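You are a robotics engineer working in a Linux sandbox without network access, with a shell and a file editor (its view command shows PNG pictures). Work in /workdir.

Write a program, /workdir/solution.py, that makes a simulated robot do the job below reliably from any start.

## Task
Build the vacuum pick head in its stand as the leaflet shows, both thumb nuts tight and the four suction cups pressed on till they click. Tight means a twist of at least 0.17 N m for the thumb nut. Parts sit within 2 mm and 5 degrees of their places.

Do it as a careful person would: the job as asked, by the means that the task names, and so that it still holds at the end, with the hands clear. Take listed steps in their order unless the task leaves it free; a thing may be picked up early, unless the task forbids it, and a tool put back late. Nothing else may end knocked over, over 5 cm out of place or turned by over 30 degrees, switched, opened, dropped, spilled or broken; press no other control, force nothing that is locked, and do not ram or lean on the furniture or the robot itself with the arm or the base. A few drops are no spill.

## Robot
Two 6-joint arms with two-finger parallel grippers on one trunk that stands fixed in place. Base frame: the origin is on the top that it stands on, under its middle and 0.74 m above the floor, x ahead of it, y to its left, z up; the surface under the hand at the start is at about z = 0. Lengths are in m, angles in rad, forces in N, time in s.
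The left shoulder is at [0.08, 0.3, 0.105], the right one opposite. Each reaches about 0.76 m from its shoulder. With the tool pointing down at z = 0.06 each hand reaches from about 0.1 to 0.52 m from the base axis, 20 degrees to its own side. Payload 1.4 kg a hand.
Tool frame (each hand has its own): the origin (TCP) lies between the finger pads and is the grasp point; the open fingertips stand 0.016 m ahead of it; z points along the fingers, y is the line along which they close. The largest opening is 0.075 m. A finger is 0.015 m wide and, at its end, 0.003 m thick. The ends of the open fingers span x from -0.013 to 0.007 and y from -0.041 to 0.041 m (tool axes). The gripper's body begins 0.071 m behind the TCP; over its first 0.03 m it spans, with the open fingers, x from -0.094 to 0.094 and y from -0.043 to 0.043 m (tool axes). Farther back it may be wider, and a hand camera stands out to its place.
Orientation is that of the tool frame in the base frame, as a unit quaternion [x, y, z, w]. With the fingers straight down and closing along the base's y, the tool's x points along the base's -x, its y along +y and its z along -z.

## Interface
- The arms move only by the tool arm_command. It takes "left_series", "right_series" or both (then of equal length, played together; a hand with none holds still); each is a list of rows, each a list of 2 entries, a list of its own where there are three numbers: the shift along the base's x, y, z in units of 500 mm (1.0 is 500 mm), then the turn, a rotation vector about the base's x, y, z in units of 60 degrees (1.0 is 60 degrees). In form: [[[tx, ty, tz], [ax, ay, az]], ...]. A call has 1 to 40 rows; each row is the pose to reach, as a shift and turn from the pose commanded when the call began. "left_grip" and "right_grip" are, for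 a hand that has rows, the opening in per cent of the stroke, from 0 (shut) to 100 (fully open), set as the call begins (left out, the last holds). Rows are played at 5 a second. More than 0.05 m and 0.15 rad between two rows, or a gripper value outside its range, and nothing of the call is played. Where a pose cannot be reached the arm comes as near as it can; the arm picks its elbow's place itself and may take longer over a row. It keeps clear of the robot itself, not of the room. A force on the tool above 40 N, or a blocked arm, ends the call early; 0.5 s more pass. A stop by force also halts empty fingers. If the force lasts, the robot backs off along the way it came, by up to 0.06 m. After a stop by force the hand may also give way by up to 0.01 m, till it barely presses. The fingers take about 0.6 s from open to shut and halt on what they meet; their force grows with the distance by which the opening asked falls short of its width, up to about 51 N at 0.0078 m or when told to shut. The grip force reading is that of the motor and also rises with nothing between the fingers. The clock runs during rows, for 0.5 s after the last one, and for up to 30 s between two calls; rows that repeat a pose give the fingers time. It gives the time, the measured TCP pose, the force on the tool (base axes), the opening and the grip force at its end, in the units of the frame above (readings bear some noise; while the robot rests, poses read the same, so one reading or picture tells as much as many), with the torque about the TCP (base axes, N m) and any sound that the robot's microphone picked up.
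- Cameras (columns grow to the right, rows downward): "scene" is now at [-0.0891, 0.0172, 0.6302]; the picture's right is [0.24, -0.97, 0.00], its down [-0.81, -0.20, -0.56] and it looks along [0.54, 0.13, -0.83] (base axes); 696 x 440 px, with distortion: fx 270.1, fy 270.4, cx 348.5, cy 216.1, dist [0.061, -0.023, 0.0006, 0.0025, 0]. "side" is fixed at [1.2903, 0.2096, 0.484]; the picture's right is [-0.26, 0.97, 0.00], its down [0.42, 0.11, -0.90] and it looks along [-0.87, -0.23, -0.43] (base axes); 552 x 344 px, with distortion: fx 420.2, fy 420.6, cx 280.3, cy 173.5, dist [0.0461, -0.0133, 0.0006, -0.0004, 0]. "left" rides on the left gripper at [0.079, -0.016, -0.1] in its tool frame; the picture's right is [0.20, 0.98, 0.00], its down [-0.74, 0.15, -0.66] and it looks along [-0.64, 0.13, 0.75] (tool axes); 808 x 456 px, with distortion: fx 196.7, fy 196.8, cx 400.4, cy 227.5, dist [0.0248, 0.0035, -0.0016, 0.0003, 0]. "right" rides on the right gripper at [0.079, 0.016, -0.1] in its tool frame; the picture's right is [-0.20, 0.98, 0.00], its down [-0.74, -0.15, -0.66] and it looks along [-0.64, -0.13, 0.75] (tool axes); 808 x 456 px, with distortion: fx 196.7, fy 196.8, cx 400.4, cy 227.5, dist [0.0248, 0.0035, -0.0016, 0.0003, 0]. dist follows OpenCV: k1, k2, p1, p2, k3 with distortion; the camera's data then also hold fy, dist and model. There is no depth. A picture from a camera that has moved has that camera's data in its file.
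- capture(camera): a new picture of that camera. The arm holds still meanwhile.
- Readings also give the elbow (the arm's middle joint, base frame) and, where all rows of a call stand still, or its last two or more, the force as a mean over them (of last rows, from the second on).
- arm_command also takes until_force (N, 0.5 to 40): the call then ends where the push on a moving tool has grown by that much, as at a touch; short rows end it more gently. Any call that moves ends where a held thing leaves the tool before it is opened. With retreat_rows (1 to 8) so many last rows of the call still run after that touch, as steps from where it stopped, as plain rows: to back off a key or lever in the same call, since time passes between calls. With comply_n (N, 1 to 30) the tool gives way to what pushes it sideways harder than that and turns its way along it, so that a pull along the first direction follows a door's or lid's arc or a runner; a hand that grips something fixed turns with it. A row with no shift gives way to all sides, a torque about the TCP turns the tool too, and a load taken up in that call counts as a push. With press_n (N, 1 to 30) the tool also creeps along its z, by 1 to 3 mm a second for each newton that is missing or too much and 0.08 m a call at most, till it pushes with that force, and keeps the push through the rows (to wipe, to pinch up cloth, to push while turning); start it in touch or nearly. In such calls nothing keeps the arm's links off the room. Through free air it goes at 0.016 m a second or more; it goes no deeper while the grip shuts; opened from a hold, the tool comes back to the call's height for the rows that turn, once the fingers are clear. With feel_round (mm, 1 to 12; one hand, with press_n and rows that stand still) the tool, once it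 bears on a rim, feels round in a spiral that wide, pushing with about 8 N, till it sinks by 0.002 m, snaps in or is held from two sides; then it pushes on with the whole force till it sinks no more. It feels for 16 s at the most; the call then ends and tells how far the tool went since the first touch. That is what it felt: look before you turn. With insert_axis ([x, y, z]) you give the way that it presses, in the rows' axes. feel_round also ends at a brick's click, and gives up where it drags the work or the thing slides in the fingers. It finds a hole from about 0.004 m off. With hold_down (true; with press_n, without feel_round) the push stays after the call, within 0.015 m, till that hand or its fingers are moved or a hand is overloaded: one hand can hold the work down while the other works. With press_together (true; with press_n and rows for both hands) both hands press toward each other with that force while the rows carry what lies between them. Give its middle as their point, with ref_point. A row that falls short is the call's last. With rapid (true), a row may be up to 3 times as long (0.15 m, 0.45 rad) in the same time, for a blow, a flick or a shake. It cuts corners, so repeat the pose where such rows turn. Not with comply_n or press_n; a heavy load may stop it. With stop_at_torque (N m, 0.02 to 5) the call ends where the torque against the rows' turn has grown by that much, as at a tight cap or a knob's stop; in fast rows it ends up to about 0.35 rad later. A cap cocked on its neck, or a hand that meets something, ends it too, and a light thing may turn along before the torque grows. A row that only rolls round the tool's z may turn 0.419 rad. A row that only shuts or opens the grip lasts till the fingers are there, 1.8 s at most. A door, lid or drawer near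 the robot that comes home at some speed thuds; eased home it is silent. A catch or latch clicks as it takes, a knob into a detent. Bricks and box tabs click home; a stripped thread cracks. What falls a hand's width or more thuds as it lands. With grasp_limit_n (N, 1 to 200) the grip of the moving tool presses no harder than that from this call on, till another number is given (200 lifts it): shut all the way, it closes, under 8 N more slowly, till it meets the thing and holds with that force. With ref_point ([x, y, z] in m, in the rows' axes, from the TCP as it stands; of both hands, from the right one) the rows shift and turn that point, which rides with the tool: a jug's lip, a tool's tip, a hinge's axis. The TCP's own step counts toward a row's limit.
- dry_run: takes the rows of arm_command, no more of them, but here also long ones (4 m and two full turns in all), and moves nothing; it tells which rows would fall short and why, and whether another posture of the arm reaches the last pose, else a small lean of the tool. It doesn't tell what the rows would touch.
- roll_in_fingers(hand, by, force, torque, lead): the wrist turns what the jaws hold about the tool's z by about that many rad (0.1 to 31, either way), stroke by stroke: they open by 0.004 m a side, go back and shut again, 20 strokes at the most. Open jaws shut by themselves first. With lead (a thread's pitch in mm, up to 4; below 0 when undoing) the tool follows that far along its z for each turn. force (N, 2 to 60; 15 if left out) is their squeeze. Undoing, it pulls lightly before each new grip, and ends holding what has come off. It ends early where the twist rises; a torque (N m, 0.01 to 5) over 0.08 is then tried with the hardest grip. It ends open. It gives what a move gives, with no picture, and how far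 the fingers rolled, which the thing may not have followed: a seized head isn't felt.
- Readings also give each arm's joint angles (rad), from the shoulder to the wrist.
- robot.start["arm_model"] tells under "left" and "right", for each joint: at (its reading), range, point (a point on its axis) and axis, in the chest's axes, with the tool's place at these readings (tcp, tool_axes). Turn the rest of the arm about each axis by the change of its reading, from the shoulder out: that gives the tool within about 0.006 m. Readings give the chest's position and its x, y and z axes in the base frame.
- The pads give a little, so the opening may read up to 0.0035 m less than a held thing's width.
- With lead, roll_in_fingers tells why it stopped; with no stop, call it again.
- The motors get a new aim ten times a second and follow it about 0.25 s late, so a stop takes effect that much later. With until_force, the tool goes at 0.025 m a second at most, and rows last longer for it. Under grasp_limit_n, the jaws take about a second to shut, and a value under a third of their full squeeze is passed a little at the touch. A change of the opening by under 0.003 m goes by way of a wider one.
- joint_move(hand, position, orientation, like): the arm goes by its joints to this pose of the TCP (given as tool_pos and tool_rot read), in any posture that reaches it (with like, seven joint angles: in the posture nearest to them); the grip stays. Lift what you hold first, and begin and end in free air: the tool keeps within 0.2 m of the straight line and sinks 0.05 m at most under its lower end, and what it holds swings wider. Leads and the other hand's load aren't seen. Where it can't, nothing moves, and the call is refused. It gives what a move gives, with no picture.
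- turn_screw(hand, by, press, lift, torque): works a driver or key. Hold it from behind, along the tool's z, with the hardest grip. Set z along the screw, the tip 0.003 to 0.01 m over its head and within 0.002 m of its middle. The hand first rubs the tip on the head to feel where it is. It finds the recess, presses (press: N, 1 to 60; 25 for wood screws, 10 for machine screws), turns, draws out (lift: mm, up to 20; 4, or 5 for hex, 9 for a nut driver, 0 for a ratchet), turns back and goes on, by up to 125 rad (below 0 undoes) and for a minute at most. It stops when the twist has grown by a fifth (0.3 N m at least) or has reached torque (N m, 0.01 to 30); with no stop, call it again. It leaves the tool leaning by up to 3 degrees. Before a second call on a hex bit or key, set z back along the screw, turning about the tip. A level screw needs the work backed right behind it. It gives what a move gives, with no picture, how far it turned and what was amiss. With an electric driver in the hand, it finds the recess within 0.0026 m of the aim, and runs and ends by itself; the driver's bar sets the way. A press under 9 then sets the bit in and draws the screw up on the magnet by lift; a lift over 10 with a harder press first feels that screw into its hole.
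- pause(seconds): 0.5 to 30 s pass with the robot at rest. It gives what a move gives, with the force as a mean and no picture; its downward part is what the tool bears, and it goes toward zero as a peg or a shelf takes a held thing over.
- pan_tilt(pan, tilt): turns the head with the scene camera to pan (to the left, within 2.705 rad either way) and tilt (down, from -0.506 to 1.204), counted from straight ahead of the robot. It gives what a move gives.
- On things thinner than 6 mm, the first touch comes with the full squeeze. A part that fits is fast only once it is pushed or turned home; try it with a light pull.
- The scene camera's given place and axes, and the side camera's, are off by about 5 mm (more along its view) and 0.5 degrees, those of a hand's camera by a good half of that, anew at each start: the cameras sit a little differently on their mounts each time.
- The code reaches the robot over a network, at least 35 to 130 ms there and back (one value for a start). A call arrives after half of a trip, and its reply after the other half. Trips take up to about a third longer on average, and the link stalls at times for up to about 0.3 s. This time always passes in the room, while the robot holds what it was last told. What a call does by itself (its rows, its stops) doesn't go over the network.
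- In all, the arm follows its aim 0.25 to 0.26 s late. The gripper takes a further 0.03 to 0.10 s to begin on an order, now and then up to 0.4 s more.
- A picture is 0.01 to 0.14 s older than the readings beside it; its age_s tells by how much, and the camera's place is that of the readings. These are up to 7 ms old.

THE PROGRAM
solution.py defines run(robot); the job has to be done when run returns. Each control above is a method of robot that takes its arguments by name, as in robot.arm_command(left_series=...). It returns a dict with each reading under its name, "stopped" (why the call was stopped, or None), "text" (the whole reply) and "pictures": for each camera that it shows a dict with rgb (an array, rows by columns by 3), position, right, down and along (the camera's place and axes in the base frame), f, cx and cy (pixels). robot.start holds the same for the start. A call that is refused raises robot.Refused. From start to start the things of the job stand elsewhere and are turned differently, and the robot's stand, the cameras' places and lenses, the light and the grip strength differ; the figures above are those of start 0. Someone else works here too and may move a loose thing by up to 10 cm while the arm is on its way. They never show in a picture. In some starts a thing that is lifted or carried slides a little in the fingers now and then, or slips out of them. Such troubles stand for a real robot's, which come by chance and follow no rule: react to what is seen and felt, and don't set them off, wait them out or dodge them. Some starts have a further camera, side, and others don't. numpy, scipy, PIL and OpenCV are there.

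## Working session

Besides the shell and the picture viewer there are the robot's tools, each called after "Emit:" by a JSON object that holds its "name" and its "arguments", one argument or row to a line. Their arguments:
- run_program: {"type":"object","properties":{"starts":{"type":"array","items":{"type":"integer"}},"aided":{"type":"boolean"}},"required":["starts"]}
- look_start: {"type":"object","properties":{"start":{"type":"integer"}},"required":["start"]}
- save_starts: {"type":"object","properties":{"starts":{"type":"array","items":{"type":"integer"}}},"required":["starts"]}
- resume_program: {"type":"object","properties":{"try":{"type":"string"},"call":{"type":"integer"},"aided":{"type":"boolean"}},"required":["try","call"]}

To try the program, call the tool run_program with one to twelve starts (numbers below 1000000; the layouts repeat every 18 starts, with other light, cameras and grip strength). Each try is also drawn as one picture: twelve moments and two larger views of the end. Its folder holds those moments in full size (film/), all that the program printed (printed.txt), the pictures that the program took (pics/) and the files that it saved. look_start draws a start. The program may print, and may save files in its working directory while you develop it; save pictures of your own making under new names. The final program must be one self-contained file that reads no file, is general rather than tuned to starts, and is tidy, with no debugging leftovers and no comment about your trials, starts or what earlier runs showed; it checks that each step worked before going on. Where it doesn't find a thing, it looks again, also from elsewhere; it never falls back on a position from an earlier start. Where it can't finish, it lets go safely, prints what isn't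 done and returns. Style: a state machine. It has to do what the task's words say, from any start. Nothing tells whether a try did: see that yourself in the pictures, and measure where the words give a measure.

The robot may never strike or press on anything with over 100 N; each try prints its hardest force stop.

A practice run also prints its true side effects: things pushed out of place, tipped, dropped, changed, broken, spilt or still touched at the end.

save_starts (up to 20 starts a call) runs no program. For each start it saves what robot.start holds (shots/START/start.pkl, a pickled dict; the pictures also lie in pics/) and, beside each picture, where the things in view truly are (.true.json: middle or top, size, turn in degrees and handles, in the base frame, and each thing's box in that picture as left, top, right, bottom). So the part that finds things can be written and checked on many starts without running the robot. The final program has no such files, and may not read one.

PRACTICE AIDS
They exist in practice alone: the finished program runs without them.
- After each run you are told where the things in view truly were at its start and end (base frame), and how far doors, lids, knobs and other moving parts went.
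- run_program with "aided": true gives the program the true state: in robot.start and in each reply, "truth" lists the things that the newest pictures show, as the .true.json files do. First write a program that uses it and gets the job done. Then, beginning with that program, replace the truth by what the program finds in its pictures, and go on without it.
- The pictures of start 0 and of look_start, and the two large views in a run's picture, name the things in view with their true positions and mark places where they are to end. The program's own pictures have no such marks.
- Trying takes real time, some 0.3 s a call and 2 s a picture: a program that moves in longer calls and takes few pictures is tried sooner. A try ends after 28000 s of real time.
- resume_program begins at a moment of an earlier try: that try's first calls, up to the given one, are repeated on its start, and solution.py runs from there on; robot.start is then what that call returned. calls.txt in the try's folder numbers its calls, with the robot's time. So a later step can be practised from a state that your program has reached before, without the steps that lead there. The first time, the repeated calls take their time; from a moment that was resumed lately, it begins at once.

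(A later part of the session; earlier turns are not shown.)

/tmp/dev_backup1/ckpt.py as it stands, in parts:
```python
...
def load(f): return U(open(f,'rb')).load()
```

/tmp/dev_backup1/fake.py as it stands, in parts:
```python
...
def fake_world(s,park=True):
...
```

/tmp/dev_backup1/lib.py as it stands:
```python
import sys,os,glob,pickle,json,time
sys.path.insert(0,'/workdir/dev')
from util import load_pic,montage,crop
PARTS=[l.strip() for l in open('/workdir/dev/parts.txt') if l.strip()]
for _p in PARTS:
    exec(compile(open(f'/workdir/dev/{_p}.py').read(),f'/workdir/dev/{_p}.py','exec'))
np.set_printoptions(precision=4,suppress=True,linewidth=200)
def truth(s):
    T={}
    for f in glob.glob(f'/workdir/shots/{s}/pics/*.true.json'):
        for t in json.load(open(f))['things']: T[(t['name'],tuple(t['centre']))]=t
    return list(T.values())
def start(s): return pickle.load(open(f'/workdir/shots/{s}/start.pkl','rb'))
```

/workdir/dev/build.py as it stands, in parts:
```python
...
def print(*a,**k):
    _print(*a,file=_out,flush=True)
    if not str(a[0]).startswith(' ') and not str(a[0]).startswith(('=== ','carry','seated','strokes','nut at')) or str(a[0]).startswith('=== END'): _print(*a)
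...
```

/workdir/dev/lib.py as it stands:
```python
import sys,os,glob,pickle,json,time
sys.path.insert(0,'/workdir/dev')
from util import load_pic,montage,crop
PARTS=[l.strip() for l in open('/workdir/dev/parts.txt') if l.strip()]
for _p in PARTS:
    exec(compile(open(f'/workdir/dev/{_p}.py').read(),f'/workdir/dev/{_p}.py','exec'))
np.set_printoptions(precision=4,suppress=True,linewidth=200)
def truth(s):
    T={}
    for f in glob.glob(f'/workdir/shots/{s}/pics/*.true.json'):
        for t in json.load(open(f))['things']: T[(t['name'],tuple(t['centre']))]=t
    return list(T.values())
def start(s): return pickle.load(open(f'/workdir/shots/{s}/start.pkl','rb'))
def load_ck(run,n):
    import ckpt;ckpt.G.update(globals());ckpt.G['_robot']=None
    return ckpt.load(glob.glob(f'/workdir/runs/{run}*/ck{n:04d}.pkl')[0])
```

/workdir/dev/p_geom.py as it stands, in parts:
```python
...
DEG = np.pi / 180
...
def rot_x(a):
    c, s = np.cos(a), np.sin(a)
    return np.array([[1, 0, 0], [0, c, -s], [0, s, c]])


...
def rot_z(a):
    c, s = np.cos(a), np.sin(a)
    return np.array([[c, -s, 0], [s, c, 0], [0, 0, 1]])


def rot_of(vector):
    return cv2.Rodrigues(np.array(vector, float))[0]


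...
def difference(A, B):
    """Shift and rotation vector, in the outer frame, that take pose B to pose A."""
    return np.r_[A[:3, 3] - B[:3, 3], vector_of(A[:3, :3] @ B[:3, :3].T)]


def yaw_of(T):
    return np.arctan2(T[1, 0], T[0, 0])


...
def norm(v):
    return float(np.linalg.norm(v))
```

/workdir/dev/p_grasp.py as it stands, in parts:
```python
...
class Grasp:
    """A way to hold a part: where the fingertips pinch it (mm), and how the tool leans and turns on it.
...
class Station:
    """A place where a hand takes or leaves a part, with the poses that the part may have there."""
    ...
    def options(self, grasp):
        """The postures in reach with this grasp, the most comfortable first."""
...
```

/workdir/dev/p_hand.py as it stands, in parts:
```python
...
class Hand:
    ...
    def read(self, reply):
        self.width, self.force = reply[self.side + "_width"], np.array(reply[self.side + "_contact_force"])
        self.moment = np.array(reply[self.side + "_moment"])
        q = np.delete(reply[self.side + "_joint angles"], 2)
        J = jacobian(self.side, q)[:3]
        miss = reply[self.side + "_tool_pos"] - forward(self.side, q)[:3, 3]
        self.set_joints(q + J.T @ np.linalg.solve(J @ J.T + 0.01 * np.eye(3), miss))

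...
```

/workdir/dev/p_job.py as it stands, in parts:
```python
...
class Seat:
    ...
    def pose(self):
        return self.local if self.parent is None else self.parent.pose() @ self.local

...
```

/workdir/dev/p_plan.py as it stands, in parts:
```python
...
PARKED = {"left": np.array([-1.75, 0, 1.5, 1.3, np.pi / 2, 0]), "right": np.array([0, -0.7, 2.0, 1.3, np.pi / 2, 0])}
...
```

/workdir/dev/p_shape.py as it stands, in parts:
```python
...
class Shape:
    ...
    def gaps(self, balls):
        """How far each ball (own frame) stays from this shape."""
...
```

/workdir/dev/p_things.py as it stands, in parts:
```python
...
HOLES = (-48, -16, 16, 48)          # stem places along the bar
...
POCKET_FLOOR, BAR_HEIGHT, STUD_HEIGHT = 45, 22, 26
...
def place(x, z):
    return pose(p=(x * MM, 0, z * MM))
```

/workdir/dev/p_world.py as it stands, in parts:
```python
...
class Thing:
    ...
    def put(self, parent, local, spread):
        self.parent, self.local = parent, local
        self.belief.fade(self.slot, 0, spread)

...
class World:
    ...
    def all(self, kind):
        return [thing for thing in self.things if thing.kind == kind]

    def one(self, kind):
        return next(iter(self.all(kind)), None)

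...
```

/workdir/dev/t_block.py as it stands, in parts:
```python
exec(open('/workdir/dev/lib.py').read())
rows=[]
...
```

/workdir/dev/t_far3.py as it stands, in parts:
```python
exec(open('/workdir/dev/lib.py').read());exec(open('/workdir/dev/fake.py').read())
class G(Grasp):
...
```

```bash
cd /workdir/dev; cat > t_far4.py <<'E'
exec(open('/workdir/dev/lib.py').read());exec(open('/workdir/dev/fake.py').read())
for s in [int(a) for a in sys.argv[1:]]:
    w=fake_world(s);part=w.one('plate')
    for h in w.hands.values(): h.q=PARKED[h.side].copy()
    seat=w.one('stand').pose()@place(0,POCKET_FLOOR)
    w.one('bar').put(w.one('stand'),place(0,POCKET_FLOOR),np.zeros(6))
    for st,x in zip(w.all('stem'),HOLES): st.put(w.one('bar'),place(x,BAR_HEIGHT),np.zeros(6))
    T=part.pose();print(s,T[:2,3],round(yaw_of(T)/DEG))
    h=w.hands['left'];S=Station(h,part,[T],True)
    for x,k,r in product((95,88),(0,10,20,30,40),(0,15)):
        best=None
        for sx,yaw,p,sk,sr in product((1,-1),(0,np.pi),np.r_[20:66:3]*DEG,(1,-1),(1,-1)):
            g=Grasp(np.array((sx*x,0,4))+rot_z(yaw)@rot_x(sr*r*DEG)@(0,0,-3),30/np.cos(k*DEG)+4,p,yaw,sr*r*DEG,sk*k*DEG)
            for o in S.options(g):
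                gp=S.room.gaps(o[4],g.width+.01)
                if best is None or min(gp[:2])>best[0]: best=(min(gp[:2]),round(p/DEG),(gp*1000).round(1),round(o[0],1))
        print('  x',x,'skew',k,'roll',r,best and best[1:])
E
OMP_NUM_THREADS=1 python3 t_far4.py 10 1
```

```text
10 [0.744 0.188] -141
  x 95 skew 0 roll 0 (62, array([ 13.6, -19.2, 224.1]), np.float64(16.5))
  x 95 skew 0 roll 15 (59, array([  7.6, -12.9, 236.9]), np.float64(0.9))
  x 95 skew 10 roll 0 (53, array([ 11.5, -11.3, 226.2]), np.float64(3.7))
  x 95 skew 10 roll 15 (56, array([  7.4,  -4.5, 242.7]), np.float64(0.7))
  x 95 skew 20 roll 0 (50, array([  7.9,  -3.3, 232.5]), np.float64(1.5))
  x 95 skew 20 roll 15 (35, array([  5.1,   2.7, 219.6]), np.float64(9.1))
  x 95 skew 30 roll 0 (47, array([  5.,   6., 234.]), np.float64(1.2))
  x 95 skew 30 roll 15 (53, array([  1.3,   5.3, 246. ]), np.float64(0.5))
  x 95 skew 40 roll 0 (41, array([  0.9,  10.5, 225.5]), np.float64(3.3))
  x 95 skew 40 roll 15 (59, array([ -1.3,  -1.6, 248.4]), np.float64(0.3))
  x 88 skew 0 roll 0 (65, array([ 10.7, -20.9, 227.6]), np.float64(3.7))
  x 88 skew 0 roll 15 (59, array([  7.2,  -9.9, 237.5]), np.float64(1.0))
  x 88 skew 10 roll 0 (53, array([  6.4,  -6.9, 225.3]), np.float64(5.3))
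  x 88 skew 10 roll 15 (56, array([  2.8,  -1.9, 243.3]), np.float64(0.7))
  x 88 skew 20 roll 0 (53, array([  3. ,   1. , 236.9]), np.float64(1.1))
  x 88 skew 20 roll 15 (53, array([ -1.1,   2.7, 244.3]), np.float64(0.6))
  x 88 skew 30 roll 0 (53, array([ -0.8,   1.4, 241.9]), np.float64(0.7))
  x 88 skew 30 roll 15 (56, array([ -1.1,  -1.3, 247.2]), np.float64(0.4))
  x 88 skew 40 roll 0 (56, array([ -0.7,   1.1, 246.4]), np.float64(0.5))
  x 88 skew 40 roll 15 (53, array([  6.2,   2.4, 241.5]), np.float64(0.7))
1 [0.807 0.17 ] -160
  x 95 skew 0 roll 0 (59, array([ 13.5, -13.9, 237.5]), np.float64(2.6))
  x 95 skew 0 roll 15 (47, array([  7.1,  -8.1, 228.8]), np.float64(8.1))
  x 95 skew 10 roll 0 (53, array([ 11.5,   2.1, 233.7]), np.float64(4.2))
  x 95 skew 10 roll 15 (50, array([  7.2,  14.2, 238.5]), np.float64(1.6))
  x 95 skew 20 roll 0 (53, array([  8.3,   8.5, 238.9]), np.float64(1.7))
  x 95 skew 20 roll 15 (56, array([  5.7,   5.6, 245.6]), np.float64(0.7))
  x 95 skew 30 roll 0 (53, array([  5.5,   8.5, 240.6]), np.float64(1.3))
  x 95 skew 30 roll 15 (50, array([  6.6,  11. , 234.1]), np.float64(4.4))
  x 95 skew 40 roll 0 (50, array([  0.6,  15.9, 234.7]), np.float64(3.1))
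  x 95 skew 40 roll 15 (50, array([  6. ,  11. , 238.3]), np.float64(1.8))
  x 88 skew 0 roll 0 (59, array([  9.8, -13.7, 236. ]), np.float64(4.7))
  x 88 skew 0 roll 15 (50, array([  6.4,  -8.1, 233.6]), np.float64(3.8))
  x 88 skew 10 roll 0 (56, array([  6.8,  -3.1, 238.4]), np.float64(2.3))
  x 88 skew 10 roll 15 (53, array([  2.6,   7.8, 241.4]), np.float64(1.3))
  x 88 skew 20 roll 0 (53, array([  3. ,   8.5, 237.4]), np.float64(2.5))
  x 88 skew 20 roll 15 (56, array([ -0.7,   5.6, 245. ]), np.float64(0.8))
  x 88 skew 30 roll 0 (56, array([ -0.7,   1.1, 243.4]), np.float64(1.0))
  x 88 skew 30 roll 15 (53, array([  5.9,   3.9, 239.1]), np.float64(2.1))
  x 88 skew 40 roll 0 (56, array([ -0.7,   1.1, 243.2]), np.float64(1.1))
  x 88 skew 40 roll 15 (50, array([  6. ,  11. , 236.7]), np.float64(2.7))
```

```bash
cd /workdir/dev; cat > t_block.py <<'E'
exec(open('/workdir/dev/lib.py').read())
rows=[]
for f in sorted(glob.glob('/workdir/runs/*/log.pkl')):
    try: L=pickle.load(open(f,'rb'))
    except Exception: continue
    cmd={};prev=None
    for n,name,k,r in L:
        if name=='joint_move': cmd[k['hand']]=pose(Rotation.from_quat(k['orientation']).as_matrix(),k['position'])
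        if name=='arm_command':
            for s in ('left','right'):
                if s+'_series' in k and cmd.get(s) is not None:
                    ser=k[s+'_series'];i=len(ser)-1
                    if r['stopped'] and 'row' in r['stopped']: i=int(r['stopped'].split('row ')[1].split()[0])-1
                    t,a=ser[i];T=pose(rot_of(np.array(a)*60*DEG)@cmd[s][:3,:3],cmd[s][:3,3]+np.array(t)*.5)
                    M=pose(Rotation.from_quat(r[s+'_tool_rot']).as_matrix(),r[s+'_tool_pos']);d=difference(T,M)
                    mv=norm(np.array(r[s+'_tool_pos'])-prev[s+'_tool_pos']) if prev else 0
                    rows.append((norm(d[:3]),norm(d[3:]),mv,f.split('/')[3],n,len(ser),i+1,(r['stopped'] or '')[:60]))
                    cmd[s]=M if r['stopped'] else T
        if 'left_tool_pos' in r: prev=r
rows.sort(reverse=True)
for r in rows[:28]: print('%.3f %.2f moved%.3f'%r[:3],*r[3:])
print()
for r in rows:
    if 'blocked' in r[-1]: print('%.3f %.2f moved%.3f'%r[:3],*r[3:])
E
python3 t_block.py; python3 - <<'E'
import cv2,numpy as np
a=[cv2.imread(f)[100:600,150:850] for f in ['/workdir/runs/020_start17/ov0033.jpg','/workdir/runs/020_start17/ov0037.jpg','/workdir/runs/020_start12/ov0021.jpg','/workdir/runs/020_start12/ov0025.jpg']]
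cv2.imwrite('/workdir/pics/a.png',np.vstack([np.hstack(a[:2]),np.hstack(a[2:])]))
E
```

```text
Traceback (most recent call last):
  File "/workdir/dev/t_block.py", line 7, in <module>
    for n,name,k,r in L:
        ^^^^^^^^^^
ValueError: not enough values to unpack (expected 4, got 2)
```

View /workdir/pics/a.png

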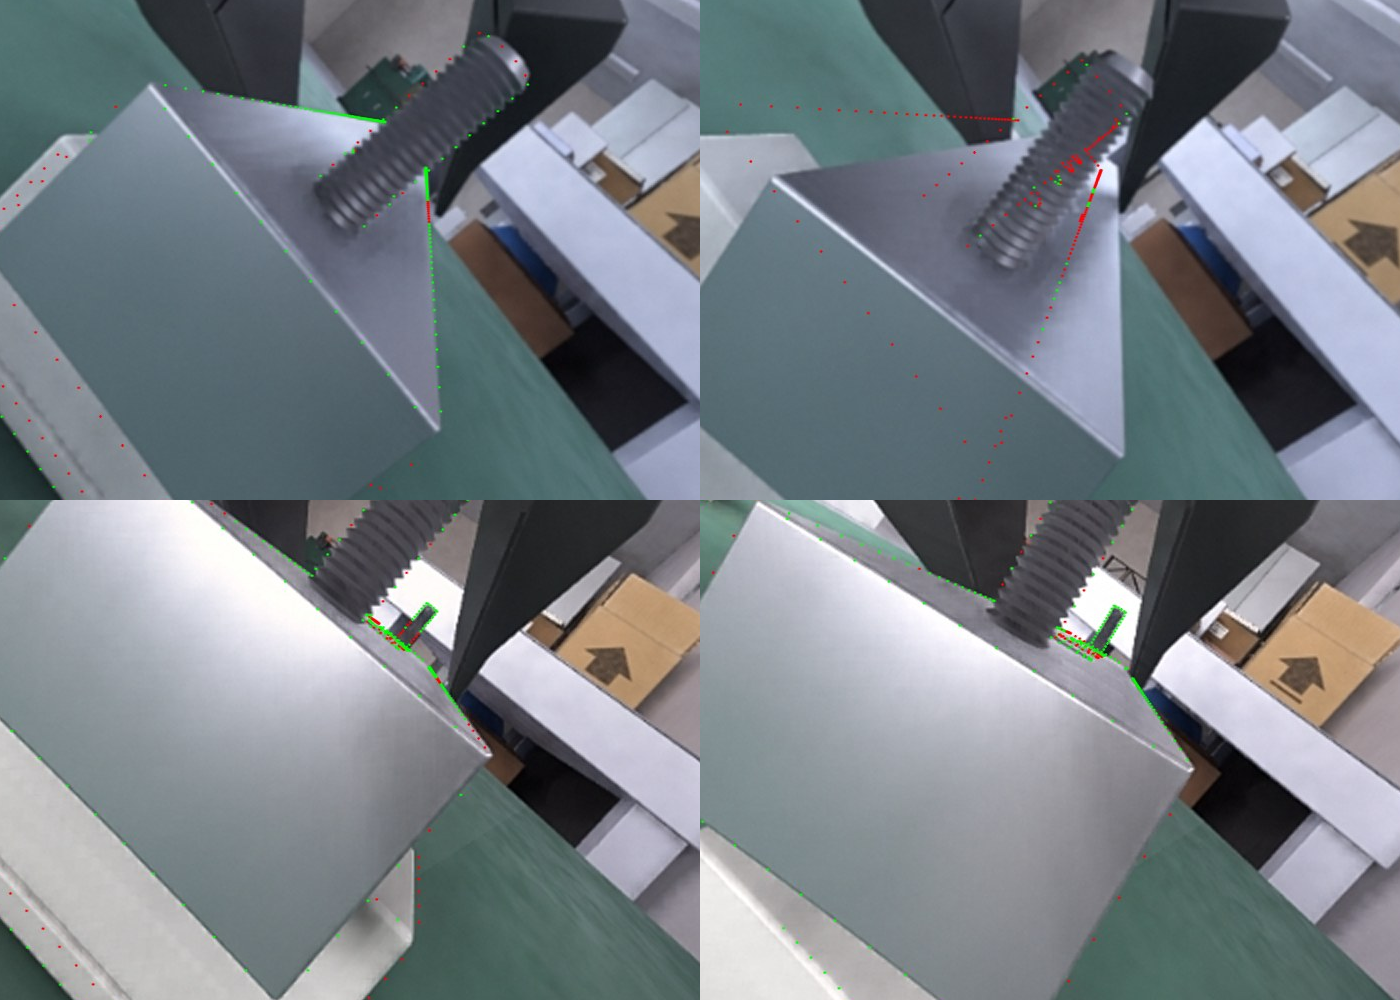

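```bash
cd /workdir/dev; sed -i 's/    cmd={};prev=None/    if not L or len(L[0])!=4: continue\n    cmd={};prev=None/' t_block.py; python3 t_block.py | cut -c1-150
```

```text
Traceback (most recent call last):
  File "/workdir/dev/t_block.py", line 8, in <module>
    for n,name,k,r in L:
        ^^^^^^^^^^
ValueError: not enough values to unpack (expected 4, got 2)
```

```bash
cd /workdir/dev; sed -i 's/    if not L or len(L\[0\])!=4: continue/    L=[x for x in L if len(x)==4 and isinstance(x[3],dict)]/' t_block.py; python3 t_block.py | cut -c1-150
```

```text
Traceback (most recent call last):
  File "/workdir/dev/t_block.py", line 6, in <module>
    L=[x for x in L if len(x)==4 and isinstance(x[3],dict)]
                                                ~^^^
KeyError: 3
```

```bash
cd /workdir/dev; sed -i 's/if len(x)==4 and isinstance(x\[3\],dict)/if isinstance(x,tuple) and len(x)==4 and isinstance(x[3],dict)/' t_block.py; python3 t_block.py | cut -c1-150
```

```text
0.152 0.47 moved0.005 012_start14 40 5 5 stopped in row 5 (right hand): the arm was blocked (hand on 
0.114 0.08 moved0.143 008_start13 82 13 13 stopped in row 13 (right hand): the force on the tool passed
0.108 0.33 moved0.003 012_start14 39 5 5 
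0.107 0.27 moved0.027 020_start17 38 9 9 stopped in row 9 (left hand): the arm was blocked; the comma
0.106 0.37 moved0.010 019_start0 41 3 3 stopped in row 3 (left hand): the force on the tool passed i
0.091 0.32 moved0.009 011_start11 63 5 5 stopped in row 5 (left hand): the force on the tool passed i
0.087 0.23 moved0.031 019_start17 21 10 10 
0.085 0.21 moved0.042 019_start11 23 9 9 
0.084 0.23 moved0.031 020_start0 32 7 7 
0.081 0.19 moved0.048 011_start11 19 10 10 
0.080 0.19 moved0.036 020_start12 24 9 9 
0.080 0.28 moved0.001 019_start3 518 2 2 
0.079 0.19 moved0.036 020_start0 28 10 10 
0.077 0.17 moved0.037 020_start11 40 10 10 
0.077 0.19 moved0.034 019_start1 26 10 10 
0.076 0.18 moved0.038 019_start0 28 10 10 
0.075 0.26 moved0.003 019_start3 517 2 2 
0.073 0.11 moved0.021 020_start11 44 7 7 
0.070 0.21 moved0.001 012_start14 38 5 5 
0.070 0.17 moved0.036 011_start3 27 9 9 
0.069 0.17 moved0.034 019_start3 23 9 9 
0.068 0.24 moved0.003 019_start3 516 2 2 
0.067 0.25 moved0.019 011_start11 62 3 3 
0.065 0.18 moved0.032 020_start12 28 7 7 
0.065 0.22 moved0.001 011_start11 61 3 3 
0.062 0.18 moved0.002 019_start0 39 2 2 
0.061 0.22 moved0.001 019_start3 515 2 2 
0.060 0.25 moved0.000 011_start11 49 2 2 

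0.152 0.47 moved0.005 012_start14 40 5 5 stopped in row 5 (right hand): the arm was blocked (hand on 
0.107 0.27 moved0.027 020_start17 38 9 9 stopped in row 9 (left hand): the arm was blocked; the comma
```

```bash
cd /workdir/runs; tail -22 019_start9/trace.txt | cut -c1-520; grep -h "depth\|seated" 019_start9/trace.txt 019_start3/trace.txt | cut -c1-100
```

```text
  #212 t390 l n1 p[198.4 70.4 88.6] dq[2 1 -1 -1 0 2] lag[-1 8 12 -8 -9 8] F[-0 -0 3] w29.4
  #213 t391 l n3 p[198.4 70.5 88.6] dq[0 -0 0 0 -0 0] lag[-1 8 12 -8 -8 8] F[1 -0 2] w41.7 {'grasp_limit_n': 200}
  #214 LOOK l True sup0.86 z2.8 jump[-0.2 0.5 -0.3][0.0 0.1 0.1] st0.9 pl0.9 st0.9 st1.0 st0.8 st0.8 ba0.8 cpu1.1
      sees plate s0.90 at[198.5 71.7 71.1] up[-0.7 0.2] yaw-90.0 x[-0.1 0.0 0.7 12.1 -3.6 1.9] true[195 70 75] yaw90.0 tilt0 err[3.4 1.7 0.1]
  #215 t395 l n10 p[198.3 71.9 145.1] dq[-4 -7 -218 229 -2 -5] lag[-3 12 -18 11 -8 -7] F[-4 4 -4] w41.7
      miss[0.1 0.9 -1.3] [0.2 0.1 -0.1]
  #216 LOOK l True sup0.85 z2.7 jump[0.4 0.2 0.5][-0.1 0.1 0.1] pl0.9 st0.9 st0.9 st0.9 st0.8 ba0.6 cpu1.2
      sees plate s0.90 at[198.5 71.9 71.0] up[-0.9 0.3] yaw-89.9 x[-0.2 0.1 0.7 14.7 -5.3 3.3] true[195 70 75] yaw90.0 tilt0 err[3.4 1.9 0.0]
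seated plate [-0.169  0.136  0.703 14.698 -5.289  3.292]
=== choose #216 t395 real792
carry nut right 2.45 [0.    0.    0.006] -5 None 0.0 1.1132666222879175
=== take #216 t395 real797
  #218 t413 l n50 p[4.3 608.4 202.9] dq[-2772 -12 -213 -0 127 585] lag[-8 -15 11 -11 1 -5] F[0 6 4] w41.7
  #219 t421 r n32 p[31.2 -178.7 84.2] dq[1602 334 290 -31 -55 482] lag[2 6 9 -7 -11 8] F[1 -0 2] w35.7
  #220 LOOK r True sup0.83 z3.1 jump[-0.6 3.2 -0.3][0.6 0.0 0.2] nu0.8 cpu1.8
      sees nut s0.78 at[32.6 -180.7 0.0] up[0.0 0.0] yaw0.0 x[-1.5 -6.8 0.0 0.0 0.0 0.0] true[30 -183 8] yaw2.0 tilt0 err[2.6 2.3 0.0]
  #221 arm_command !! None ["right hand out of reach, approached as far as the arm can: row 1 (row 1: the arm would meet the robot's body; short by 0.006 m and 0.017 rad)"]
take: the arm can't get there
=== recover #221 t424 real829
=== END None #221 t424 real829
  left foot [-1.9 4.4 1.3 -1.6 -12.4 -0.3] off [11.4 5.7 6.6 -37.8 19.7 65.9] lag [-2 -0 -0 -0 0 0 1 -0 0 0 -0 -0]
  right foot [4.7 1.4 -1.9 -6.5 -11.9 -0.0] off [-1.7 9.9 -13.5 14.2 -9.8 -11.2] lag [-1 -1 -1 1 1 -1 0 -1 -0 -0 -1 -1]
  depth [1.1 0.3]
seated bar [-1.037  0.452  0.777 11.954  1.702  0.606]
  depth [-0.5]
seated stem [-0.039  0.05  -0.029 -4.138  6.352  0.02 ]
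  depth [0.2]
seated stem [-1.793  0.166 -0.003  0.215 24.086 -0.014]
  depth [2.]
seated stem [ 0.036 -0.483 -0.001 -8.624 -0.408  0.   ]
  depth [-0.3]
seated stem [-0.207 -0.192  0.335 -3.66  10.804  0.007]
  depth [1.  1.5]
seated plate [-0.169  0.136  0.703 14.698 -5.289  3.292]
  depth [0.2 0.9]
seated bar [ 0.33   0.066  0.559 -7.173 -3.339 -1.794]
  depth [-0.7]
seated stem [ 0.031 -0.317 -0.382  3.369  0.987 -0.004]
  depth [-2.2]
seated stem [ 0.279  0.243  0.392 -2.79  -2.399 -0.002]
  depth [-1.4]
seated stem [-0.048  0.27   0.224  9.965 -1.779 -0.   ]
  depth [-0.5]
seated stem [-0.706  0.542  1.525 -4.614 -0.17  -0.013]
  depth [0.6 0.7]
seated plate [ 0.544 -0.036  1.075  8.283 -2.834 -4.47 ]
  depth [1.5]
seated nut [-0.157 -0.014  0.725  4.667  8.262  0.005]
  depth [0.6]
seated nut [ 0.49  -0.084  0.21   1.098  5.644  0.009]
  depth [0.9]
```

```bash
cd /workdir/runs; grep -h "===\|push" 019_start9/trace.txt | cut -c1-60 | awk '/===/{printf "\n%s %s %s: ",$2,$3,$4} /push/{s=$0; sub(/.*\] \[/,"[",s); printf "%s:%s ",$2,s}' | grep -v "choose" | cut -c1-330
```

```text
prepare #0 t0: 
survey #7 t15: 
take #9 t16: 
bring #22 t54: 
insert #27 t69: 0:[9.1 8.6] 0:[7.5 7.4] 0:[3.1 2.6] 0:[2.5 3.1] 2:[1.4 1.8] 2:[1.4 1.6] 4:[1.4 1.6] 6:[1.2 1.7] 6:[1.1 1.4] 
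release #41 t86: 
take #46 t92: 
bring #58 t122: 
insert #62 t133: 0:[12.5] 0:[7.7] 0:[4.6] 0:[0.4] 0:[-0.9] 0:[-0.6] 2:[-1.6] 
release #72 t147: 
take #77 t154: 
bring #90 t178: 
insert #94 t188: 0:[14.9] 0:[13.7] 0:[14.8] 2:[13.4] 2:[13.3] 4:[13.] 6:[12.5] 6:[12.7] 6:[13.] 6:[-0.2] 6:[-0.3] 
release #108 t206: 
take #113 t213: 
bring #123 t234: 
insert #127 t245: 0:[13.9] 0:[8.2] 0:[4.1] 0:[2.2] 0:[1.7] 2:[1.4] 
release #143 t267: 
take #148 t274: 
bring #158 t295: 
insert #162 t305: 0:[13.3] 0:[8.6] 0:[3.5] 0:[-0.] 0:[-0.] 2:[-0.7] 
release #171 t317: 
take #176 t324: 
bring #189 t352: 
insert #194 t367: 0:[40.4 40.5] 0:[35.7 35.7] 0:[30.5 30.3] 0:[26.7 26.3] 0:[22.5 22.3] 0:[18.2 17.8] 0:[13.2 13. ] 0:[8.9 8.6] 0:[3.4 3.2] 0:[1.4 1. ] 0:[1.3 2.2] 2:[0.6 1.3] 
release #211 t388: 
take #216 t395: 
recover #221 t424: 
END None #221: 
```

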